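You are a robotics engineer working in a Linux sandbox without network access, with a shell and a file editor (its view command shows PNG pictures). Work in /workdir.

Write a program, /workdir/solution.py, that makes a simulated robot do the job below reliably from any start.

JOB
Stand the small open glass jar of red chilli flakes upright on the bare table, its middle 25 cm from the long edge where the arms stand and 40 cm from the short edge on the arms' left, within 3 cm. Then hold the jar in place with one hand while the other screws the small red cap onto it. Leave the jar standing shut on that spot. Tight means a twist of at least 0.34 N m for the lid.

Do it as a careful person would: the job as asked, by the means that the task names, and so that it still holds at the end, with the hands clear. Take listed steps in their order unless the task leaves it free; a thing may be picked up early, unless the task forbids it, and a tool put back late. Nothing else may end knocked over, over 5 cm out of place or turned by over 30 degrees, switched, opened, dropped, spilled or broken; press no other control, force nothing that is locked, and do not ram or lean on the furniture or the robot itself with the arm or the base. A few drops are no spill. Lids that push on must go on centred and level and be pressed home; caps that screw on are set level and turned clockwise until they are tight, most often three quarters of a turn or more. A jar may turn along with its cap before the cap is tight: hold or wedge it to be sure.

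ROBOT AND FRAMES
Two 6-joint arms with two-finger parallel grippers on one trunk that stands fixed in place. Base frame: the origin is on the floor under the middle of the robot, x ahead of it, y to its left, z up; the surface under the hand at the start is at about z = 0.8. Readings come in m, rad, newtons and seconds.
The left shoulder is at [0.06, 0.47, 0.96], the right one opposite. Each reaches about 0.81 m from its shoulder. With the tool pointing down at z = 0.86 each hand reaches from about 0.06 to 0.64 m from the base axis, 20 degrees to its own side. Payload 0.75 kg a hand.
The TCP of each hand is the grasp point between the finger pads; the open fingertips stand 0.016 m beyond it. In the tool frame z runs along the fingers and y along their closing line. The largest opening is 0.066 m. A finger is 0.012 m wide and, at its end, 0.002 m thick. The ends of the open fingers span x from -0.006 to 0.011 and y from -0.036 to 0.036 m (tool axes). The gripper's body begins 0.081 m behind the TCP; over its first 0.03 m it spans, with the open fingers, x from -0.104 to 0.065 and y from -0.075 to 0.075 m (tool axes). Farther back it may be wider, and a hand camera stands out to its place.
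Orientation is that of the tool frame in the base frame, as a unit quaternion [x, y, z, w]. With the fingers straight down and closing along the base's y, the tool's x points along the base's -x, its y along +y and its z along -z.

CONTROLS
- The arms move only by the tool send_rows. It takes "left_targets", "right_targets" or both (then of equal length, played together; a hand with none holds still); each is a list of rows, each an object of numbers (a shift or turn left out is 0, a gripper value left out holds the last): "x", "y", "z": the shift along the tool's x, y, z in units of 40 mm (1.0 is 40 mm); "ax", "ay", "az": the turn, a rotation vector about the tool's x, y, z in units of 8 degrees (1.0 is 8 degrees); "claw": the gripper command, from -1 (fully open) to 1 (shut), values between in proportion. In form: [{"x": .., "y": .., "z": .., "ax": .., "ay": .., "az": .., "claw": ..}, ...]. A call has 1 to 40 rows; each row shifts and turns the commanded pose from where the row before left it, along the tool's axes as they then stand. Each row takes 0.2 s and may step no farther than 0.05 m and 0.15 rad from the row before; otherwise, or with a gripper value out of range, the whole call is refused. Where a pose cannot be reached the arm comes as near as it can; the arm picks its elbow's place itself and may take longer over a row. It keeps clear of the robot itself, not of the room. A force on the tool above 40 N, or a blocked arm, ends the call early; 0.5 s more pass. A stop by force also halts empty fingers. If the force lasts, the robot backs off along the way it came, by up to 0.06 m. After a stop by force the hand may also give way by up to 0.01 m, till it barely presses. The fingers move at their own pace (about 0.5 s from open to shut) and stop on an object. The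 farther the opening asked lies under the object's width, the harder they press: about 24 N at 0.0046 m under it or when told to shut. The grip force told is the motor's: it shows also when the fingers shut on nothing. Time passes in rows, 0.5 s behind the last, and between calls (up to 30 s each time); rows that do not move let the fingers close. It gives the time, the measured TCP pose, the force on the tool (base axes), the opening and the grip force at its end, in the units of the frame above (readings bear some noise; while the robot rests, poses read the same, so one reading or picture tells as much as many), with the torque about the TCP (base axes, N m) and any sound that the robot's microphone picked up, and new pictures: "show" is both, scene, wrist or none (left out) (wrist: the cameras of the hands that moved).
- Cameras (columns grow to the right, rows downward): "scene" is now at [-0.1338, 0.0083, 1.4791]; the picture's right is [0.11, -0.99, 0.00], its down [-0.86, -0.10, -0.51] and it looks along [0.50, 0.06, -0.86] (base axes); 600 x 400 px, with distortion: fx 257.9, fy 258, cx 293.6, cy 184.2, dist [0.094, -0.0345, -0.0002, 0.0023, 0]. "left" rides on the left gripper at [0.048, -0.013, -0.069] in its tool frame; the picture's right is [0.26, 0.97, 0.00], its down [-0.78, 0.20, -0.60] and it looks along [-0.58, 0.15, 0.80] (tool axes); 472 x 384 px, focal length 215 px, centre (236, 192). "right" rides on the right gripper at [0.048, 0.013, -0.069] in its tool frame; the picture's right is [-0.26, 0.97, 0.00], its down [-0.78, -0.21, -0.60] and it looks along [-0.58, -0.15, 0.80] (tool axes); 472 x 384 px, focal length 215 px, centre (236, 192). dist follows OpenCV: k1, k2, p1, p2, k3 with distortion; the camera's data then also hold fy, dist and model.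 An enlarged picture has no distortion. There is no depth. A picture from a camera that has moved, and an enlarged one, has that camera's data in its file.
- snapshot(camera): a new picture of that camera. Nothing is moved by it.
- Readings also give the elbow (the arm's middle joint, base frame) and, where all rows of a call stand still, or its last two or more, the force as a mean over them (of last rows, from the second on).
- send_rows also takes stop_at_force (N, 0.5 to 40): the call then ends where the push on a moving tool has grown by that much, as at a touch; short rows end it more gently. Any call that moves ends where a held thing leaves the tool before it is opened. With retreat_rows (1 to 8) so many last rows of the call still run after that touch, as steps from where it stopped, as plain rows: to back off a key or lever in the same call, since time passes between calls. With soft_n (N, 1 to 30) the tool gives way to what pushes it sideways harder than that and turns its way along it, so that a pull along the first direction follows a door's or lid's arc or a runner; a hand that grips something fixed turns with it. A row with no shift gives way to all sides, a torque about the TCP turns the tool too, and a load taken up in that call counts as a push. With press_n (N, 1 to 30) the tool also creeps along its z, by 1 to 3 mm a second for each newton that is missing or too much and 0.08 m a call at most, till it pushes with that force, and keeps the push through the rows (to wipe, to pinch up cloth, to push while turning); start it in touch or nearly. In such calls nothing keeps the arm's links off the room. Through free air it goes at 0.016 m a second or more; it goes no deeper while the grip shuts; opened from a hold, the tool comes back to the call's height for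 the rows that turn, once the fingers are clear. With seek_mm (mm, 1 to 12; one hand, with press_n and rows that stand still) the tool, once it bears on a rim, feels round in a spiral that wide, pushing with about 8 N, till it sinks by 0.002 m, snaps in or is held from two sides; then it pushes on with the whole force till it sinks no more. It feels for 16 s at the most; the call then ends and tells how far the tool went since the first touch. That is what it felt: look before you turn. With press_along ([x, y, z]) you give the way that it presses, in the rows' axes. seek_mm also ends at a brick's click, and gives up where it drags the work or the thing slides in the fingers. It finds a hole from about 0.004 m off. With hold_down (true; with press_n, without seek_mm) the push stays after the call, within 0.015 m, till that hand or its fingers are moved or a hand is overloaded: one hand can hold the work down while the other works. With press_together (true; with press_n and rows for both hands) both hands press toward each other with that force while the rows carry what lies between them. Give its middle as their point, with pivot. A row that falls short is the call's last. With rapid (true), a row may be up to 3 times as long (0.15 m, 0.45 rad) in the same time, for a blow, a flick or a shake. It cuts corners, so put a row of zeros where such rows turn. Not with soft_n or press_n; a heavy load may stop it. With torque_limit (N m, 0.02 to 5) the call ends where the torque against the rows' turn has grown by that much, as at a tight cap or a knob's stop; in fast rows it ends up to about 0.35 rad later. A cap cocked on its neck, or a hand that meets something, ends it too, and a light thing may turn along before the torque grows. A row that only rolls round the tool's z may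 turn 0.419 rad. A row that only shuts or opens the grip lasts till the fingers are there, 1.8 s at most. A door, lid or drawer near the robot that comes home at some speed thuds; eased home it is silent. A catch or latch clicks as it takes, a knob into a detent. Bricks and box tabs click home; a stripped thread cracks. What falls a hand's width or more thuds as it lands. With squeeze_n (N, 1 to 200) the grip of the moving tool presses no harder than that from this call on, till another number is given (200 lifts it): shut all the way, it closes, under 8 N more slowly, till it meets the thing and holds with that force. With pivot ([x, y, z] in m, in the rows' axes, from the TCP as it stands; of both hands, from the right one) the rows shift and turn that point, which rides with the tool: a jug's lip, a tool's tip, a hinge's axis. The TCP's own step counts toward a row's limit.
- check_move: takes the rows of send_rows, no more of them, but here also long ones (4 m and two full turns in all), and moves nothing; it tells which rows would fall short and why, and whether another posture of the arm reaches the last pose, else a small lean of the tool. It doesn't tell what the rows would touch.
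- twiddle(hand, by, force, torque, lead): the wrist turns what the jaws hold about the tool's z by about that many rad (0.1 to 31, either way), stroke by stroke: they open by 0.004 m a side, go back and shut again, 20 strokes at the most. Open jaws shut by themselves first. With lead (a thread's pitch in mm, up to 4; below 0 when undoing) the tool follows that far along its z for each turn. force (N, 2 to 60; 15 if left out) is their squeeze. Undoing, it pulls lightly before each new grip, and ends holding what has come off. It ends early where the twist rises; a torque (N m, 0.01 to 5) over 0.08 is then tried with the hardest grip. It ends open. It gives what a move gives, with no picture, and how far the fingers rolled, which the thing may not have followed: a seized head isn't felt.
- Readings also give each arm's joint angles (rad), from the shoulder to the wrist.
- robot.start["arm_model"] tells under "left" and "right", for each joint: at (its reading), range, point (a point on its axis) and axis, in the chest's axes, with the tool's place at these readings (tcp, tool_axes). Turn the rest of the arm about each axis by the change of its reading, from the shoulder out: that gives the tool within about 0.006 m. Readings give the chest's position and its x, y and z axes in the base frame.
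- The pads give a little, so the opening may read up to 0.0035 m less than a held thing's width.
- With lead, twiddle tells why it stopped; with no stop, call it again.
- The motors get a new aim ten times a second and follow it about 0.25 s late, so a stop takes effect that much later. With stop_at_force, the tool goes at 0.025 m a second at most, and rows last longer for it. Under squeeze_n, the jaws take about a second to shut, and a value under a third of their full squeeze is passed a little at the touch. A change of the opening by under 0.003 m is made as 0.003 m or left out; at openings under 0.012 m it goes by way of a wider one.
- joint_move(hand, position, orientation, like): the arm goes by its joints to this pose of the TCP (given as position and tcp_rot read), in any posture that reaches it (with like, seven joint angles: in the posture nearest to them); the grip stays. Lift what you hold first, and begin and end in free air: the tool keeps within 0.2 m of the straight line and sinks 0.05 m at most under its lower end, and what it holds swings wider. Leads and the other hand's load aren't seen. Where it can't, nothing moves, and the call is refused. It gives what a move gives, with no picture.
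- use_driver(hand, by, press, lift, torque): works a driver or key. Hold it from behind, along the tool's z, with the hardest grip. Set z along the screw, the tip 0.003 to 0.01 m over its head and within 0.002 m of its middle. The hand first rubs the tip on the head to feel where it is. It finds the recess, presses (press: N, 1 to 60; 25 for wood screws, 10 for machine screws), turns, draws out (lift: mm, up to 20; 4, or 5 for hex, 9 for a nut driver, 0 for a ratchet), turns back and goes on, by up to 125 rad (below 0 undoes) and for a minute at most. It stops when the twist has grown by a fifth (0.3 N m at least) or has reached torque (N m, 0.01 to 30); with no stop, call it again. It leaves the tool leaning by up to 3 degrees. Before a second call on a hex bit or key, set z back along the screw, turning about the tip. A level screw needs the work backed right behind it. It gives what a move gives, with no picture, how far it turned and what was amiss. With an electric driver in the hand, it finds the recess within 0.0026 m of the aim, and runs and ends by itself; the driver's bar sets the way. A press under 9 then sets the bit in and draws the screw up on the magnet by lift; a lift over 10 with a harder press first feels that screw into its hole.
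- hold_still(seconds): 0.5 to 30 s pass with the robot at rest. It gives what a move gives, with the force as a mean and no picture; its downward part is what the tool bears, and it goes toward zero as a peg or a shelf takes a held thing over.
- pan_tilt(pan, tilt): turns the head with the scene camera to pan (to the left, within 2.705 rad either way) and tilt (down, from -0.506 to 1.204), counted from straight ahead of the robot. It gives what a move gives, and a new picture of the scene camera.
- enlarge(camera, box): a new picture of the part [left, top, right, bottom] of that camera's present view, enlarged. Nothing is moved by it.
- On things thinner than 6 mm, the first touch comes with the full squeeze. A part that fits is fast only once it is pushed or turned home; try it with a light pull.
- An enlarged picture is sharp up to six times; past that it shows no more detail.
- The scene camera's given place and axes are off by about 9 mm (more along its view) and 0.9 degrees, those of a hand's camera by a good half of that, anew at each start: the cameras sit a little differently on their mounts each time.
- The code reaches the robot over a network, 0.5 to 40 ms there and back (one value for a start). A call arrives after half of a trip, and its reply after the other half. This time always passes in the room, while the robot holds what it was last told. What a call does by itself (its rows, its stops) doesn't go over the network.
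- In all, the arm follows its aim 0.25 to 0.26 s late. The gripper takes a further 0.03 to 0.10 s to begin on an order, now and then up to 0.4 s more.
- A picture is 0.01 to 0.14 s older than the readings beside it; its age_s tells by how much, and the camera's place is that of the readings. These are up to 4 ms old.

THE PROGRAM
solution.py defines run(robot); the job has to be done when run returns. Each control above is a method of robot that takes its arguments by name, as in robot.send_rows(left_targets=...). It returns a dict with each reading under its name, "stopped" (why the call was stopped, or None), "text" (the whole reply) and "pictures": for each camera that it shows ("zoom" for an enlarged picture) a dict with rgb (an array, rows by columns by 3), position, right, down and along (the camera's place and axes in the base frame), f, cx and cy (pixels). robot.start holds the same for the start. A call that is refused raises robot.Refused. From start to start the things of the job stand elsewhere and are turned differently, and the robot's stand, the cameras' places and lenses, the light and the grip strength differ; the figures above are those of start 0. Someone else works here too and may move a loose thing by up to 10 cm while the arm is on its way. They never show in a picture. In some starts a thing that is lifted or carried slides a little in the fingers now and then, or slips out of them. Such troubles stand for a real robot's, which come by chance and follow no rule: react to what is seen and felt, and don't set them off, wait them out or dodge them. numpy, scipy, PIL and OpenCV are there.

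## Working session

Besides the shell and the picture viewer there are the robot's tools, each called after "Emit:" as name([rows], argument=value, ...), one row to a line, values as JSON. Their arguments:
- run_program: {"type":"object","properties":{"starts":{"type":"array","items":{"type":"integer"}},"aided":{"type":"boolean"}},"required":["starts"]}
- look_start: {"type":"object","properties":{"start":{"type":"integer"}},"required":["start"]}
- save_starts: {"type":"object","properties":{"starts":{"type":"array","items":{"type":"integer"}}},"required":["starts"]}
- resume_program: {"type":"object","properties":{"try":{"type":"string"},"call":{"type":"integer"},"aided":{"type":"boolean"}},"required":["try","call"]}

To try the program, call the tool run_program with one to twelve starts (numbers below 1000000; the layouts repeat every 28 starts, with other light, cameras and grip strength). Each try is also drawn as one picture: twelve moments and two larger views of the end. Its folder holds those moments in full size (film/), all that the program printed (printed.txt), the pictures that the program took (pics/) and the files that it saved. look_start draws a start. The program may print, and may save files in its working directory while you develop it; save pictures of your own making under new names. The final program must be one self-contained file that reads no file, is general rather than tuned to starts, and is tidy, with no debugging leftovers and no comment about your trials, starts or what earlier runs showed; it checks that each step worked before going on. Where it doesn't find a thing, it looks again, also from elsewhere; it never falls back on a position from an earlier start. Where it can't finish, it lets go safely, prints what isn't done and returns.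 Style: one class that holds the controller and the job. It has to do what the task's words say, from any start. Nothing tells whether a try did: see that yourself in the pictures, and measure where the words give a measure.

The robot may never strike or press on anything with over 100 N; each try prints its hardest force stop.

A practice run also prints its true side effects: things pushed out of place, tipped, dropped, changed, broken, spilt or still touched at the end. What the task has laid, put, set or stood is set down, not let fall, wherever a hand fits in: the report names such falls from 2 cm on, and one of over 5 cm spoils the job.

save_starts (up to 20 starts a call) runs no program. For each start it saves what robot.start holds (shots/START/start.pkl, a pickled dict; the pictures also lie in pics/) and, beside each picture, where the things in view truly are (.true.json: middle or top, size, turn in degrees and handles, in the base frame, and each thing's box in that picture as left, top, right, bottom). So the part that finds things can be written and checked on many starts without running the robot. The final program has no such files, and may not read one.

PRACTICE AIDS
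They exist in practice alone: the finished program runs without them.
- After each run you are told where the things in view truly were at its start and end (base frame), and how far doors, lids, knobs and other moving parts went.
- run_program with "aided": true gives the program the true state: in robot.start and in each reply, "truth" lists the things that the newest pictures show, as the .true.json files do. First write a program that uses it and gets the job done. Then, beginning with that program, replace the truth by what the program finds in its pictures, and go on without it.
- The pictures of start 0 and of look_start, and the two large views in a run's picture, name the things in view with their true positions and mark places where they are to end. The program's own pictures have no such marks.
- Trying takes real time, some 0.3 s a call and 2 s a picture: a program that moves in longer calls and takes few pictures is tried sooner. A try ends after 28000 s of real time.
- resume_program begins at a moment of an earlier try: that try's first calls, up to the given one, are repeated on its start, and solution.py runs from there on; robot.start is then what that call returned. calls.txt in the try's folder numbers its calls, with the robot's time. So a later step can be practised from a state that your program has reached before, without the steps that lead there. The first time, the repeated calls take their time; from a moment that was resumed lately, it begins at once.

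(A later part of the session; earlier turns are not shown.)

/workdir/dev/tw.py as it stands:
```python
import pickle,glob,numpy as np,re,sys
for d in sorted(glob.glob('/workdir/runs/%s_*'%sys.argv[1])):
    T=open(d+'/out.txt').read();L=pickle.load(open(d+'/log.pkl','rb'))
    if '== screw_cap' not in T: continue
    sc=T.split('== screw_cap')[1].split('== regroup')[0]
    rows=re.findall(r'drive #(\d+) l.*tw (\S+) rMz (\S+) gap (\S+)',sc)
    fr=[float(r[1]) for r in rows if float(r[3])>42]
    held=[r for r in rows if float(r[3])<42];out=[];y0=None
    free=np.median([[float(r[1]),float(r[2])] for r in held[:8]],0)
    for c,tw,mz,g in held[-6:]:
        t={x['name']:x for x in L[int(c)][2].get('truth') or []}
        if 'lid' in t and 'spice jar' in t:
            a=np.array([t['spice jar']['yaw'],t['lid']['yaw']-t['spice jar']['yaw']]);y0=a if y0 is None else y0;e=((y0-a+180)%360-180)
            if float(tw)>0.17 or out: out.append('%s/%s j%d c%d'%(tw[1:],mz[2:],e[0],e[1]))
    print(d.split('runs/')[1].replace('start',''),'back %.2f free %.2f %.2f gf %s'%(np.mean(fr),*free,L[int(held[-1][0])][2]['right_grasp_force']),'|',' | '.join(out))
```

Emit:
run_program(starts=[1021,20,12,19,1001,65], aided=true)

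```text
start 1021: the program ran to its end; ended at 238 s after 193 calls; force stops 0; side effects: none; picture: runs/044_start1021/film.png
truly, at the start (base frame, m): spice jar middle [0.39, -0.239, 0.858], turned -90.0 degrees; lid middle [0.35, 0.02, 0.809], turned -90.0 degrees; cereal bowl middle [0.39, -0.239, 0.834], turned -90.0 degrees
truly, at the end (base frame, m): spice jar middle [0.453, 0.091, 0.85], turned -70.0 degrees; plank table top [0.77, -0.44, 0.8], turned -90.0 degrees; cereal bowl middle [0.39, -0.239, 0.834], turned -90.0 degrees; kitchen scale tare button middle [0.524, 0.29, 0.819], slid to -0.0 (shut 0.0, open 0.002); lid middle [0.453, 0.091, 0.895], turned -2.0 degrees; kitchen scale middle [0.61, 0.345, 0.809], turned -90.0 degrees
truly, parts that move: kitchen scale tare button slides from 0 (shut) to 2 (open) mm: -0 at the start, -0 to -0 on the way, -0 at the end
The jar stands shut on its spot.

start 20: the program ran to its end; ended at 250 s after 208 calls; force stops 0; side effects: none; picture: runs/044_start20/film.png
truly, at the start (base frame, m): spice jar middle [0.39, -0.219, 0.858], turned -90.0 degrees; plank table top [0.77, -0.39, 0.8], turned -90.0 degrees; cereal bowl middle [0.39, -0.219, 0.834], turned -90.0 degrees; lid middle [0.35, 0.07, 0.809], turned -90.0 degrees; onion piece middle [0.63, -0.286, 0.82], turned -145.0 degrees; onion piece middle [0.646, -0.308, 0.822], turned -90.0 degrees; onion piece middle [0.64, -0.281, 0.82], turned 49.0 degrees; onion piece middle [0.665, -0.337, 0.83], turned -87.0 degrees; onion piece middle [0.66, -0.342, 0.822], turned -90.0 degrees; onion piece middle [0.663, -0.381, 0.822], turned -90.0 degrees; onion piece middle [0.671, -0.325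, 0.829], turned -89.0 degrees; onion piece middle [0.663, -0.294, 0.822], turned -90.0 degrees; onion piece middle [0.66, -0.277, 0.82], turned -90.0 degrees; onion piece middle [0.658, -0.259, 0.82], turned 47.0 degrees; onion piece middle [0.69, -0.361, 0.832], turned -91.0 degrees; onion piece middle [0.703, -0.301, 0.833], turned -84.0 degrees
truly, at the end (base frame, m): spice jar middle [0.462, 0.132, 0.85], turned -70.0 degrees; plank table top [0.77, -0.39, 0.8], turned -90.0 degrees; cereal bowl middle [0.39, -0.219, 0.834], turned -90.0 degrees; kitchen scale tare button middle [0.524, 0.34, 0.819], slid to -0.0 (shut 0.0, open 0.002); lid middle [0.462, 0.132, 0.895], turned 2.0 degrees; kitchen scale middle [0.61, 0.395, 0.809], turned -90.0 degrees
truly, parts that move: kitchen scale tare button slides from 0 (shut) to 2 (open) mm: -0 at the start, -0 to -0 on the way, -0 at the end
The jar stands shut on its spot.

start 12: the program ran to its end; ended at 250 s after 202 calls; force stops 0; side effects: none; picture: runs/044_start12/film.png
truly, at the start (base frame, m): spice jar middle [0.39, -0.312, 0.858], turned -90.0 degrees; plank table top [0.77, -0.44, 0.8], turned -90.0 degrees; lid middle [0.35, 0.02, 0.809], turned -90.0 degrees; cereal bowl middle [0.39, -0.312, 0.834], turned -90.0 degrees; onion piece middle [0.646, -0.358, 0.822], turned -90.0 degrees; onion piece middle [0.64, -0.331, 0.82], turned 49.0 degrees; onion piece middle [0.66, -0.327, 0.82], turned -90.0 degrees; onion piece middle [0.658, -0.309, 0.82], turned 47.0 degrees; onion piece middle [0.663, -0.431, 0.822], turned -90.0 degrees; onion piece middle [0.69, -0.411, 0.832], turned -91.0 degrees; onion piece middle [0.681, -0.305, 0.82], turned -149.0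 degrees; onion piece middle [0.709, -0.376, 0.836], turned -92.0 degrees; onion piece middle [0.71, -0.394, 0.836], turned -92.0 degrees; onion piece middle [0.715, -0.317, 0.83], turned -86.0 degrees; onion piece middle [0.706, -0.299, 0.821], turned -90.0 degrees
truly, at the end (base frame, m): spice jar middle [0.44, 0.088, 0.85], turned -60.0 degrees; plank table top [0.77, -0.44, 0.8], turned -90.0 degrees; cereal bowl middle [0.39, -0.312, 0.834], turned -90.0 degrees; kitchen scale tare button middle [0.524, 0.29, 0.819], slid to -0.0 (shut 0.0, open 0.002); lid middle [0.44, 0.088, 0.895], turned 0.0 degrees; kitchen scale middle [0.61, 0.345, 0.809], turned -90.0 degrees
truly, parts that move: kitchen scale tare button slides from 0 (shut) to 2 (open) mm: -0 at the start, -0 to -0 on the way, -0 at the end
The jar stands shut on its spot.

start 19: the program ran to its end; ended at 244 s after 198 calls; force stops 0; side effects: none; picture: runs/044_start19/film.png
truly, at the start (base frame, m): spice jar middle [0.433, -0.16, 0.858], turned -90.0 degrees; plank table top [0.77, -0.44, 0.8], turned -90.0 degrees; cereal bowl middle [0.433, -0.16, 0.834], turned -90.0 degrees; lid middle [0.35, 0.02, 0.809], turned -90.0 degrees; onion piece middle [0.64, -0.331, 0.82], turned 49.0 degrees; onion piece middle [0.658, -0.309, 0.82], turned 47.0 degrees; onion piece middle [0.66, -0.327, 0.82], turned -90.0 degrees; onion piece middle [0.646, -0.358, 0.822], turned -90.0 degrees; onion piece middle [0.663, -0.344, 0.822], turned -90.0 degrees; onion piece middle [0.681, -0.305, 0.82], turned -149.0 degrees; onion piece middle [0.674, -0.336, 0.822], turned -90.0 degrees; onion piece middle [0.671, -0.375, 0.829], turned -89.0 degrees; onion piece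 middle [0.66, -0.392, 0.822], turned -90.0 degrees; onion piece middle [0.706, -0.299, 0.821], turned -90.0 degrees; onion piece middle [0.715, -0.317, 0.83], turned -86.0 degrees; onion piece middle [0.703, -0.351, 0.833], turned -84.0 degrees
truly, at the end (base frame, m): spice jar middle [0.451, 0.085, 0.85], turned -77.0 degrees; plank table top [0.77, -0.44, 0.8], turned -90.0 degrees; kitchen scale tare button middle [0.524, 0.29, 0.819], slid to -0.0 (shut 0.0, open 0.002); cereal bowl middle [0.433, -0.16, 0.834], turned -90.0 degrees; kitchen scale middle [0.61, 0.345, 0.809], turned -90.0 degrees
truly, parts that move: kitchen scale tare button slides from 0 (shut) to 2 (open) mm: -0 at the start, -0 to -0 on the way, -0 at the end
The jar stands shut on its spot.

start 1001: the program ran to its end; ended at 234 s after 188 calls; force stops 0; side effects: none; picture: runs/044_start1001/film.png
truly, at the start (base frame, m): spice jar middle [0.44, -0.066, 0.858], turned -90.0 degrees; plank table top [0.82, -0.39, 0.8], turned -90.0 degrees; cereal bowl middle [0.44, -0.066, 0.834], turned -90.0 degrees; lid middle [0.4, 0.07, 0.809], turned -90.0 degrees; kitchen scale tare button middle [0.574, 0.34, 0.819], slid to -0.0 (shut 0.0, open 0.002); kitchen scale middle [0.66, 0.395, 0.809], turned -90.0 degrees; onion piece middle [0.69, -0.281, 0.82], turned 49.0 degrees
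truly, at the end (base frame, m): spice jar middle [0.494, 0.144, 0.85], turned -80.0 degrees; plank table top [0.82, -0.39, 0.8], turned -90.0 degrees; lid middle [0.494, 0.144, 0.895], turned -66.0 degrees; kitchen scale tare button middle [0.574, 0.34, 0.819], slid to -0.0 (shut 0.0, open 0.002)
truly, parts that move: kitchen scale tare button slides from 0 (shut) to 2 (open) mm: -0 at the start, -0 to -0 on the way, -0 at the end
The jar stands shut on its spot.

start 65: the program ran to its end; ended at 232 s after 183 calls; force stops 0; side effects: none; picture: runs/044_start65/film.png
truly, at the start (base frame, m): spice jar middle [0.39, -0.268, 0.858], turned -90.0 degrees; plank table top [0.77, -0.44, 0.8], turned -90.0 degrees; lid middle [0.35, 0.02, 0.809], turned -90.0 degrees; cereal bowl middle [0.39, -0.268, 0.834], turned -90.0 degrees; onion piece middle [0.64, -0.331, 0.82], turned 49.0 degrees; onion piece middle [0.646, -0.358, 0.822], turned -90.0 degrees
truly, at the end (base frame, m): spice jar middle [0.455, 0.088, 0.85], turned -69.0 degrees; plank table top [0.77, -0.44, 0.8], turned -90.0 degrees; cereal bowl middle [0.39, -0.268, 0.834], turned -90.0 degrees; kitchen scale tare button middle [0.524, 0.29, 0.819], slid to -0.0 (shut 0.0, open 0.002); lid middle [0.455, 0.088, 0.895], turned 13.0 degrees; kitchen scale middle [0.61, 0.345, 0.809], turned -90.0 degrees
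truly, parts that move: kitchen scale tare button slides from 0 (shut) to 2 (open) mm: -0 at the start, -0 to -0 on the way, -0 at the end
The jar stands shut on its spot.
```

```bash
cd /workdir; python3 - <<'EOF'
import re,glob
for d in sorted(glob.glob('runs/044_*')):
    t=open(d+'/out.txt').read()
    for s in t.split('== take_cap')[1:]:
        s=s.split('== shut cap')[0]
        rows=re.findall(r'drive #\d+ l send at \[(.*?)\] miss \[(.*?)\] \S+ F \[(.*?)\]',s)
        rows=[(float(a.split()[2]),float(b.split()[2]),float(c.split(',')[2])) for a,b,c in rows if float(a.split()[2])<835]
        print(d[5:],' '.join('%.1f/%.1f/%.0f'%x for x in rows))
EOF
python3 dev/tw.py 044 | cut -c1-200
```

```text
044_start1001 819.6/0.2/2 819.9/-0.1/0 819.8/-0.0/-1
044_start1021 820.9/-2.5/12 820.8/-2.4/12 820.9/1.4/2 821.1/1.2/0 822.4/-0.1/-2 822.8/-0.5/1 822.3/-0.0/2
044_start12 820.4/-2.4/12 820.6/-2.5/9 820.7/-2.6/8 820.6/-2.6/13 820.6/1.5/4 820.6/1.5/3 820.7/1.4/1 820.7/1.4/3 820.6/1.5/2 820.6/1.5/3 820.7/1.5/3 820.6/1.5/3 820.6/1.5/2 820.6/1.5/3 820.6/1.5/2 820.5/1.6/5 820.7/1.5/1 820.6/1.5/3
044_start19 822.3/-4.1/17 822.6/-4.4/18 822.7/1.4/-1 823.2/0.9/-1 823.5/0.6/-0 823.7/0.4/1
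044_start20 822.0/-3.6/14 822.0/-3.7/15 822.0/1.5/5 822.0/1.5/3 822.0/1.5/6 822.0/1.5/1 823.3/0.2/0 822.0/1.5/7 822.1/1.4/0 822.0/1.5/3 822.0/1.5/2 822.0/1.5/3 822.0/1.5/3
044_start65 818.7/-0.1/5
044_1001 back -0.01 free 0.08 -0.04 gf 27.4 | .47/.32 j0 c56 | .53/.34 j0 c57
044_1021 back -0.01 free 0.07 -0.01 gf 33.2 | .41/.26 j0 c55 | .50/.36 j0 c58
044_12 back -0.01 free 0.10 0.04 gf 32.5 | .45/.22 j0 c55 | .51/.31 j0 c58
044_19 back -0.03 free 0.08 0.02 gf 26.3 | .41/.31 j0 c55 | .49/.34 j1 c56
044_20 back -0.01 free 0.08 0.00 gf 31.7 | .46/.30 j0 c42 | .55/.33 j0 c45
044_65 back -0.02 free 0.08 0.01 gf 33.9 | .35/.23 j1 c40 | .40/.27 j1 c42 | .51/.27 j0 c45
```

```bash
cd /workdir; ls; ls dev; wc -l dev/main.py; sed -n 1,330p dev/main.py
```

```text
dev
o.png
pics
runs
shots
solution.py
start0
base.py
core.py
ed.py
edge.pkl
edge.py
edge2.py
edge3.py
edge4.py
final033.png
fit0.py
foot.py
fric.py
hang.py
kin.py
ld.py
loc.py
loc0.py
m.png
m0.png
m18.png
m27.png
m9.png
main.py
mk.sh
mont.py
o.png
old
ortho.py
s1.py
s10.py
s11.py
s12.py
s13.py
s14.py
s15.py
s16.py
s17.py
s2.py
s3.py
s4.py
s5.py
s6.py
s7.py
s8.py
s9.py
seat.py
slid.py
summ.py
t.py
tr.py
tw.py
v.py
vis.py
1220 dev/main.py
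"""Stands a spice jar on a measured spot of the table and screws its cap on.

The right hand moves and holds the jar, the left hand brings and turns the cap. The arms' readings are
a few degrees off, so the hand cameras are first placed on the table's grain to learn those errors.
"""
from types import SimpleNamespace

import cv2
import numpy as np
from scipy.ndimage import gaussian_filter1d, grey_closing, grey_opening, median_filter
from scipy.spatial.transform import Rotation

HANDS = ("left", "right")
JOINTS = [0, 1, 3, 4, 5, 6]
WAIST, SHOULDER, ELBOW, FOREARM, WRIST, ROLL = range(6)
AHEAD, LEFT, UP = np.eye(3)
QUARTER = np.array([[0, -1], [1, 0]])
REDNESS = np.float32([1, -1.5, 0.5])
SETBACKS = (RuntimeError, ValueError, cv2.error)

TABLE_Z = 0.8
FROM_NEAR_EDGE, FROM_LEFT_EDGE, TOLERANCE = 0.25, 0.40, 0.03
TIGHT = 0.34
OPEN = 0.066
HALF_STROKE = 0.75
BOWL_RADIUS, BOWL_FLOOR, BOWL_RIM = 0.075, TABLE_Z + 0.008, TABLE_Z + 0.068

# The grips: how steeply the fingers point down at the jar, and how high the TCP is over a thing's foot.
PICK_PITCH, HOLD_PITCH = np.radians([60, 12])
PICK_HEIGHT, HOLD_HEIGHT, CAP_HEIGHT = 0.05, 0.062, 0.0185

# The height of the cap's foot over the jar's rim when it lies on the thread, and when it is screwed down.
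SEATED, HOME = -0.011, -0.014

# How far each joint typically sags under its aim and is held back by friction, and how far the sag may go.
SAG, FRICTION, MOST_SAG = 1e-3 * np.array([[0, -18, -6, 0, 0, 0], [2.5, 20, 9, 2, 4.5, 6], [12, 30, 30, 15, 20, 20]])

# How far a thing may be from where it is expected: sideways, in height and in tilt.
STANDING, SLID, LOOSE = (0.01, 0.003, 0.002), (0.005, 0.006, 0.002), (0.005, 0.006, 0.1)

# How far a camera may be turned and shifted in a fit.
FIXED, SCENE_PLAY = (1e-4, 1e-4), (0.003, 0.004)

# Rings of (radius, height) over the middle of the foot span what looks red; a label is (radius, from, to).
# Support is the share of the outline that has to show, detail the size of print that is no outline.
# A thing is carried at hover over the table. If it leans by over lean[0], the hand rights it by up to lean[1].
CAP = dict(name="cap", hand="left", width=0.039, height=0.018, red_height=0.011, support=0.4, detail=0.0,
           hover=0.018, lean=(0.0, 0.12), in_hand=LOOSE, label=None,
           rings=[(0.0195, 0.0), (0.0187, 0.0163), (0.0176, 0.018)])
JAR = dict(name="jar", hand="right", width=0.043, height=0.1, red_height=0.063, support=0.17, detail=0.003,
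           hover=0.038, lean=(0.06, 0.17), in_hand=SLID, label=(0.0217, 0.0095, 0.057),
           rings=[(0.018, 0.0025), (0.0208, 0.0043), (0.0208, 0.0715), (0.0188, 0.0726)])

# Points that fill the open gripper, from boxes of x, y and z in mm of the tool frame.
GRIPPER = 1e-3 * np.vstack([
    np.stack(np.meshgrid(*[np.linspace(low, high, 9) for low, high in box]), -1).reshape(-1, 3) for box in (
        ((-8, 14), (-38, 38), (-10, 16)), ((-18, 22), (-48, 48), (-35, -10)), ((-28, 28), (-58, 58), (-75, -35)),
        ((-22, 28), (-76, 76), (-100, -75)), ((38, 63), (-26, 26), (-93, -70)), ((-40, 18), (-22, 22), (-140, -100)),
        ((-20, 20), (-30, 30), (-260, -140)), ((-117, -40), (-22, 22), (-138, -95)))])


# Geometry

def turn(vector):
    return cv2.Rodrigues(np.asarray(vector, float))[0]


def rotvec(R):
    return Rotation.from_matrix(R).as_rotvec()


def unit(v):
    return v / np.linalg.norm(v, axis=-1, keepdims=True)


def frame(R, t):
    T = np.eye(4)
    T[:3, :3], T[:3, 3] = R, t
    return T


def upright(position):
    return frame(np.eye(3), position)


def nudge(x):
    return frame(turn(x[:3]), x[3:6])


def shifted(T, offset):
    return frame(T[:3, :3], T[:3, 3] + offset)


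def place(T, points):
    return points @ T[:3, :3].T + T[:3, 3]


def level(heading):
    return np.array([np.cos(heading), np.sin(heading), 0.0])


def on_table(point):
    return np.array([point[0], point[1], TABLE_Z])


def apart(a, b):
    """Distance between two points as seen from above."""
    return np.hypot(a[0] - b[0], a[1] - b[1])


def tilt(T, axis=UP):
    return np.arccos(min(T[:3, 2] @ axis, 1))


def heading_of(T):
    """The heading of a tool pose, as hand_pose takes it."""
    return np.arctan2(-T[0, 1], T[1, 1])


def hand_pose(position, heading, pitch=np.pi / 2):
    """Tool pose with a level closing line, fingers along heading and pitched down."""
    y, z = level(heading + np.pi / 2), np.cos(pitch) * level(heading) - np.sin(pitch) * UP
    return frame(np.stack([np.cross(y, z), y, z], 1), position)


def pose_gap(goal, T):
    return np.r_[goal[:3, 3] - T[:3, 3], rotvec(goal[:3, :3] @ T[:3, :3].T)]


def is_within(gap, limits):
    """Whether a pose gap keeps to limits for the sideways distance, the height and the angle."""
    return np.all(np.array([np.linalg.norm(gap[:2]), abs(gap[2]), np.linalg.norm(gap[3:])]) <= limits)


def swung(poses, tool):
    """These poses of a held thing, each swung by a few angles about the fingers' closing line."""
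    return [tool @ nudge([0, angle, 0, 0, 0, 0]) @ np.linalg.inv(tool) @ T
            for angle in (-0.4, -0.2, 0, 0.2, 0.4) for T in poses]


def jacobian(function, x, step=1e-5):
    y = function(x)
    return y, np.stack([(function(x + step * e) - y) / step for e in np.eye(len(x))], -1)


def clearance(T, centre, radius, top):
    """Room between the gripper at T and an upright cylinder."""
    points = place(T, GRIPPER)
    return np.maximum(apart(points.T, centre) - radius, points[:, 2] - top).min()


# Pictures

def as_view(picture, pose=None):
    """A picture with its camera, which stands at pose if that is known better than it is read."""
    K = np.array([[picture["f"], 0, picture["cx"] - 0.5],
                  [0, picture.get("fy", picture["f"]), picture["cy"] - 0.5], [0, 0, 1]])
    if pose is None:
        axes = np.stack([picture["right"], picture["down"], picture["along"]], 1)
        pose = frame(Rotation.from_matrix(axes).as_matrix(), picture["position"])
    return SimpleNamespace(rgb=picture["rgb"].astype(np.float32), K=K, pose=pose)


def project(K, pose, points):
    p = (points - pose[:3, 3]) @ pose[:3, :3] @ K.T
    return p[..., :2] / np.maximum(p[..., 2:], 1e-3)


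def in_picture(view, pixels):
    return ((pixels > 3) & (pixels < np.array(view.rgb.shape[1::-1]) - 4)).all(-1)


def rays(K, pose, pixels):
    return np.concatenate([pixels, np.ones_like(pixels[..., :1])], -1) @ np.linalg.inv(K).T @ pose[:3, :3].T


def on_level(K, pose, pixels, z=TABLE_Z):
    d = rays(K, pose, pixels)
    return pose[:3, 3] + d * (z - pose[2, 3]) / np.minimum(d[..., 2:], -1e-3)


def sample(image, pixels):
    pixels = np.clip(pixels, -1e4, 1e4).astype(np.float32)
    return cv2.remap(image, pixels[..., 0], pixels[..., 1], cv2.INTER_LINEAR)


def grain(rgb):
    """Band-passed brightness and warmth: the wood's pattern without the lighting."""
    g = np.log(rgb + 8)
    g = np.stack([g.mean(-1), g[..., 0] - g[..., 2]], -1)
    return cv2.GaussianBlur(g, (0, 0), 1.2) - cv2.GaussianBlur(g, (0, 0), 7)


def match_grain(seen, view, table, search, half=16):
    """Pairs patches of a hand picture with the table mosaic: pixels, mosaic pixels, weights."""
    h, w = seen.shape[:2]
    grid = np.stack(np.meshgrid(np.arange(w), np.arange(h)), -1)
    expected = sample(table.rgb, project(table.K, table.pose, on_level(view.K, view.pose, grid)))
    usable = (expected.min(-1) > 0) & (unit(rays(view.K, view.pose, grid))[..., 2] < -0.15)
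    usable = cv2.erode(usable.astype(np.uint8), np.ones((2 * half + 5,) * 2, np.uint8))
    expected = cv2.copyMakeBorder(np.clip(grain(expected), -0.15, 0.15), *[search] * 4, cv2.BORDER_CONSTANT)
    found = []
    for y in range(half, h - half, half):
        for x in range(half, w - half, half):
            patch = seen[y - half:y + half + 1, x - half:x + half + 1]
            if not usable[y, x] or not 0.006 < patch[..., 0].std() < 0.09:
                continue
            window = expected[y - half:y + half + 1 + 2 * search, x - half:x + half + 1 + 2 * search]
            score = cv2.matchTemplate(window, np.clip(patch, -0.15, 0.15), cv2.TM_CCOEFF_NORMED)
            _, best, _, (i, j) = cv2.minMaxLoc(score)
            if best < 0.5 or min(i, j) == 0 or max(i, j) == 2 * search:
                continue
            n = score[j - 1:j + 2, i - 1:i + 2]
            slope = np.array([n[1, 2] - n[1, 0], n[2, 1] - n[0, 1]]) / 2
            skew = (n[2, 2] + n[0, 0] - n[0, 2] - n[2, 0]) / 4
            bend = -np.array([[n[1, 2] + n[1, 0] - 2 * best, skew], [skew, n[2, 1] + n[0, 1] - 2 * best]])
            sharp, axes = np.linalg.eigh(bend)
            if sharp[0] > 1e-4:
                peak = np.array([x + i, y + j]) - search + np.clip(np.linalg.solve(bend, slope), -1, 1)
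                found.append([x, y, *peak, *((axes * np.sqrt(sharp / sharp[1])) @ axes.T).ravel()])
    found = np.array(found).reshape(-1, 8)
    source = project(table.K, table.pose, on_level(view.K, view.pose, found[:, 2:4]))
    return found[:, :2], source, found[:, 4:].reshape(-1, 2, 2)


def register(view, table, search):
    """Lays a hand picture on the table mosaic; gives the pairs that agree, or None."""
    seen, start, x = grain(view.rgb), view.pose, np.zeros(6)
    prior = np.diag([0.1 ** -2] * 3 + [0.03 ** -2] * 3)
    random = np.random.default_rng(0)

    def miss(x):
        return np.einsum("nij,nj->ni", weights, project(view.K, start @ nudge(x), points) - pixels)

    for reach, spread in ((search, 3.0), (8, 1.2), (3, 0.6)):
        pixels, source, weights = match_grain(seen, SimpleNamespace(K=view.K, pose=start @ nudge(x)), table, reach)
        if len(pixels) < 12:
            return None
        points = on_level(table.K, table.pose, source)
        if reach == search:
            r, J = jacobian(miss, x)
            guesses = []
            for _ in range(400):
                k = random.choice(len(r), 3, replace=False)
                A = J[k].reshape(-1, 6)
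                guesses.append(-np.linalg.solve(A.T @ A + 4 * prior, A.T @ r[k].ravel()))
            x = max(guesses, key=lambda g: np.exp(-((r + J @ g) ** 2).sum(1) / 18).sum())
        for _ in range(6):
            r, J = jacobian(miss, x)
            w = (spread / (spread ** 2 + (r ** 2).sum(1))) ** 2
            x = x - np.linalg.solve(np.einsum("n,nij,nik->jk", w, J, J) + prior,
                                    np.einsum("n,nij,ni->j", w, J, r) + prior @ x)
    good = np.linalg.norm(miss(x), axis=1) < 0.8
    if good.sum() < 25 or good.mean() < 0.6:
        return None
    keep = np.flatnonzero(good)[np.linspace(0, good.sum() - 1, min(80, good.sum())).astype(int)]
    return pixels[keep], source[keep], weights[keep]


def straight_steps(table, inward, offsets, stations):
    """Colour steps over parallel lines on the table's level, at the slant that shows them sharpest.

    Gives each line's step at each station, and the lines as a point on each and their common normal.
    """
    along, best = np.cross(UP, inward), None
    middles = offsets[:, None] * inward + stations.mean() * along + TABLE_Z * UP
    for slant in np.arange(-0.08, 0.081, 0.004):
        points = middles[:, None] + (stations - stations.mean())[:, None] * (along + slant * inward)
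        light = cv2.blur(np.log(sample(table.rgb, project(table.K, table.pose, points)) + 8), (5, 1))
        sharpness = (np.median(np.abs(light[2:] - light[:-2]).mean(-1), axis=1) ** 2).sum()
        if best is None or sharpness > best[0]:
            best = sharpness, light, slant
    light = median_filter(best[1], (11, 1, 1))
    return light[4:] - light[:-4], middles[2:-2], unit(inward - best[2] * along)


def find_goal(table):
    """The spot that the job names, measured from the table's edges; None if they don't show."""
    steps, points, near_normal = straight_steps(table, AHEAD, np.arange(0.12, 0.42, 0.001),
                                                np.arange(-0.3, 0.4, 0.002))
    # The near edge has the front of the board under it, which ends in a second step; seams have none.
    steps = np.median(steps.mean(-1), axis=1)
    paired = [steps[k] * np.abs(steps[k - 25:k - 12]).max() for k in range(25, len(steps))]
    near = points[25 + np.argmax(paired)]
    steps, points, left_normal = straight_steps(table, -LEFT, np.arange(-0.66, -0.3, 0.001),
                                                near[0] + np.arange(0.03, 0.27, 0.002))
    # The floor beyond the left edge is now lighter, now darker than the table, so a step of either sign counts.
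    steps = np.median(np.abs(steps).max(-1), axis=1)
    left = points[np.argmax(steps)]
    if max(paired) < 0.008 or steps.max() < 0.045:
        return None
    return np.linalg.solve([near_normal, left_normal, UP],
                           [near @ near_normal + FROM_NEAR_EDGE, left @ left_normal + FROM_LEFT_EDGE, TABLE_Z])


def find_bowl(view, step=0.002):
    """The middle of the pale bowl, or None."""
    grid = np.stack(np.meshgrid(np.arange(0.15, 0.72, step), np.arange(-0.55, 0.45, step), BOWL_RIM), -1)[:, :, 0]
    pale = np.log(sample(view.rgb, project(view.K, view.pose, grid)).min(-1) + 8)
    radius = np.hypot(*np.meshgrid(*[np.arange(-46, 47) * step] * 2)) - BOWL_RADIUS
    inner, outer = (np.abs(radius - middle) < 0.004 for middle in (-0.005, 0.006))
    score = cv2.filter2D(pale, -1, inner / inner.sum() - outer / outer.sum())
    return on_table(grid[np.unravel_index(score.argmax(), score.shape)]) if score.max() > 0.45 else None


def red_places(view, thing):
    """Where the thing would stand, for each red patch of about its size."""
    red = (view.rgb @ REDNESS > 0.3 * (view.rgb[..., 0] + 20)).astype(np.uint8)
    _, _, stats, middles = cv2.connectedComponentsWithStats(cv2.morphologyEx(red, cv2.MORPH_OPEN, np.ones((3, 3))))
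    points = on_level(view.K, view.pose, middles[1:], TABLE_Z + thing.red_height)
    areas = stats[1:, cv2.CC_STAT_AREA] * ((points - view.pose[:3, 3]) @ view.pose[:3, 2] / view.K[0, 0]) ** 2
    return [on_table(p) for p, area in zip(points, areas) if 4e-4 < area < 3.5e-3 and np.hypot(*p[:2]) < 0.85]


def ring(radius, height, count=72):
    angle = np.arange(count) * 2 * np.pi / count
    return np.stack([radius * np.cos(angle), radius * np.sin(angle), np.full(count, height)], 1)


def silhouette(rings, pose, view, count=90):
    """Evenly spaced points on the outline of a stack of rings, and its outward directions in the picture."""
    points = np.vstack([ring(*r) for r in rings])
    pixels = project(view.K, view.pose, place(pose, points))
    hull = cv2.convexHull(pixels.astype(np.float32), returnPoints=False).ravel()
    hull = np.r_[hull, hull[0]]
    steps = np.diff(pixels[hull], axis=0)
    along = np.r_[0, np.cumsum(np.linalg.norm(steps, axis=1))]
    at = (np.arange(count) + 0.5) * along[-1] / count
    normals = unit(steps[np.searchsorted(along, at) - 1] @ QUARTER)
    return np.stack([np.interp(at, along, c) for c in points[hull].T], 1), normals
```

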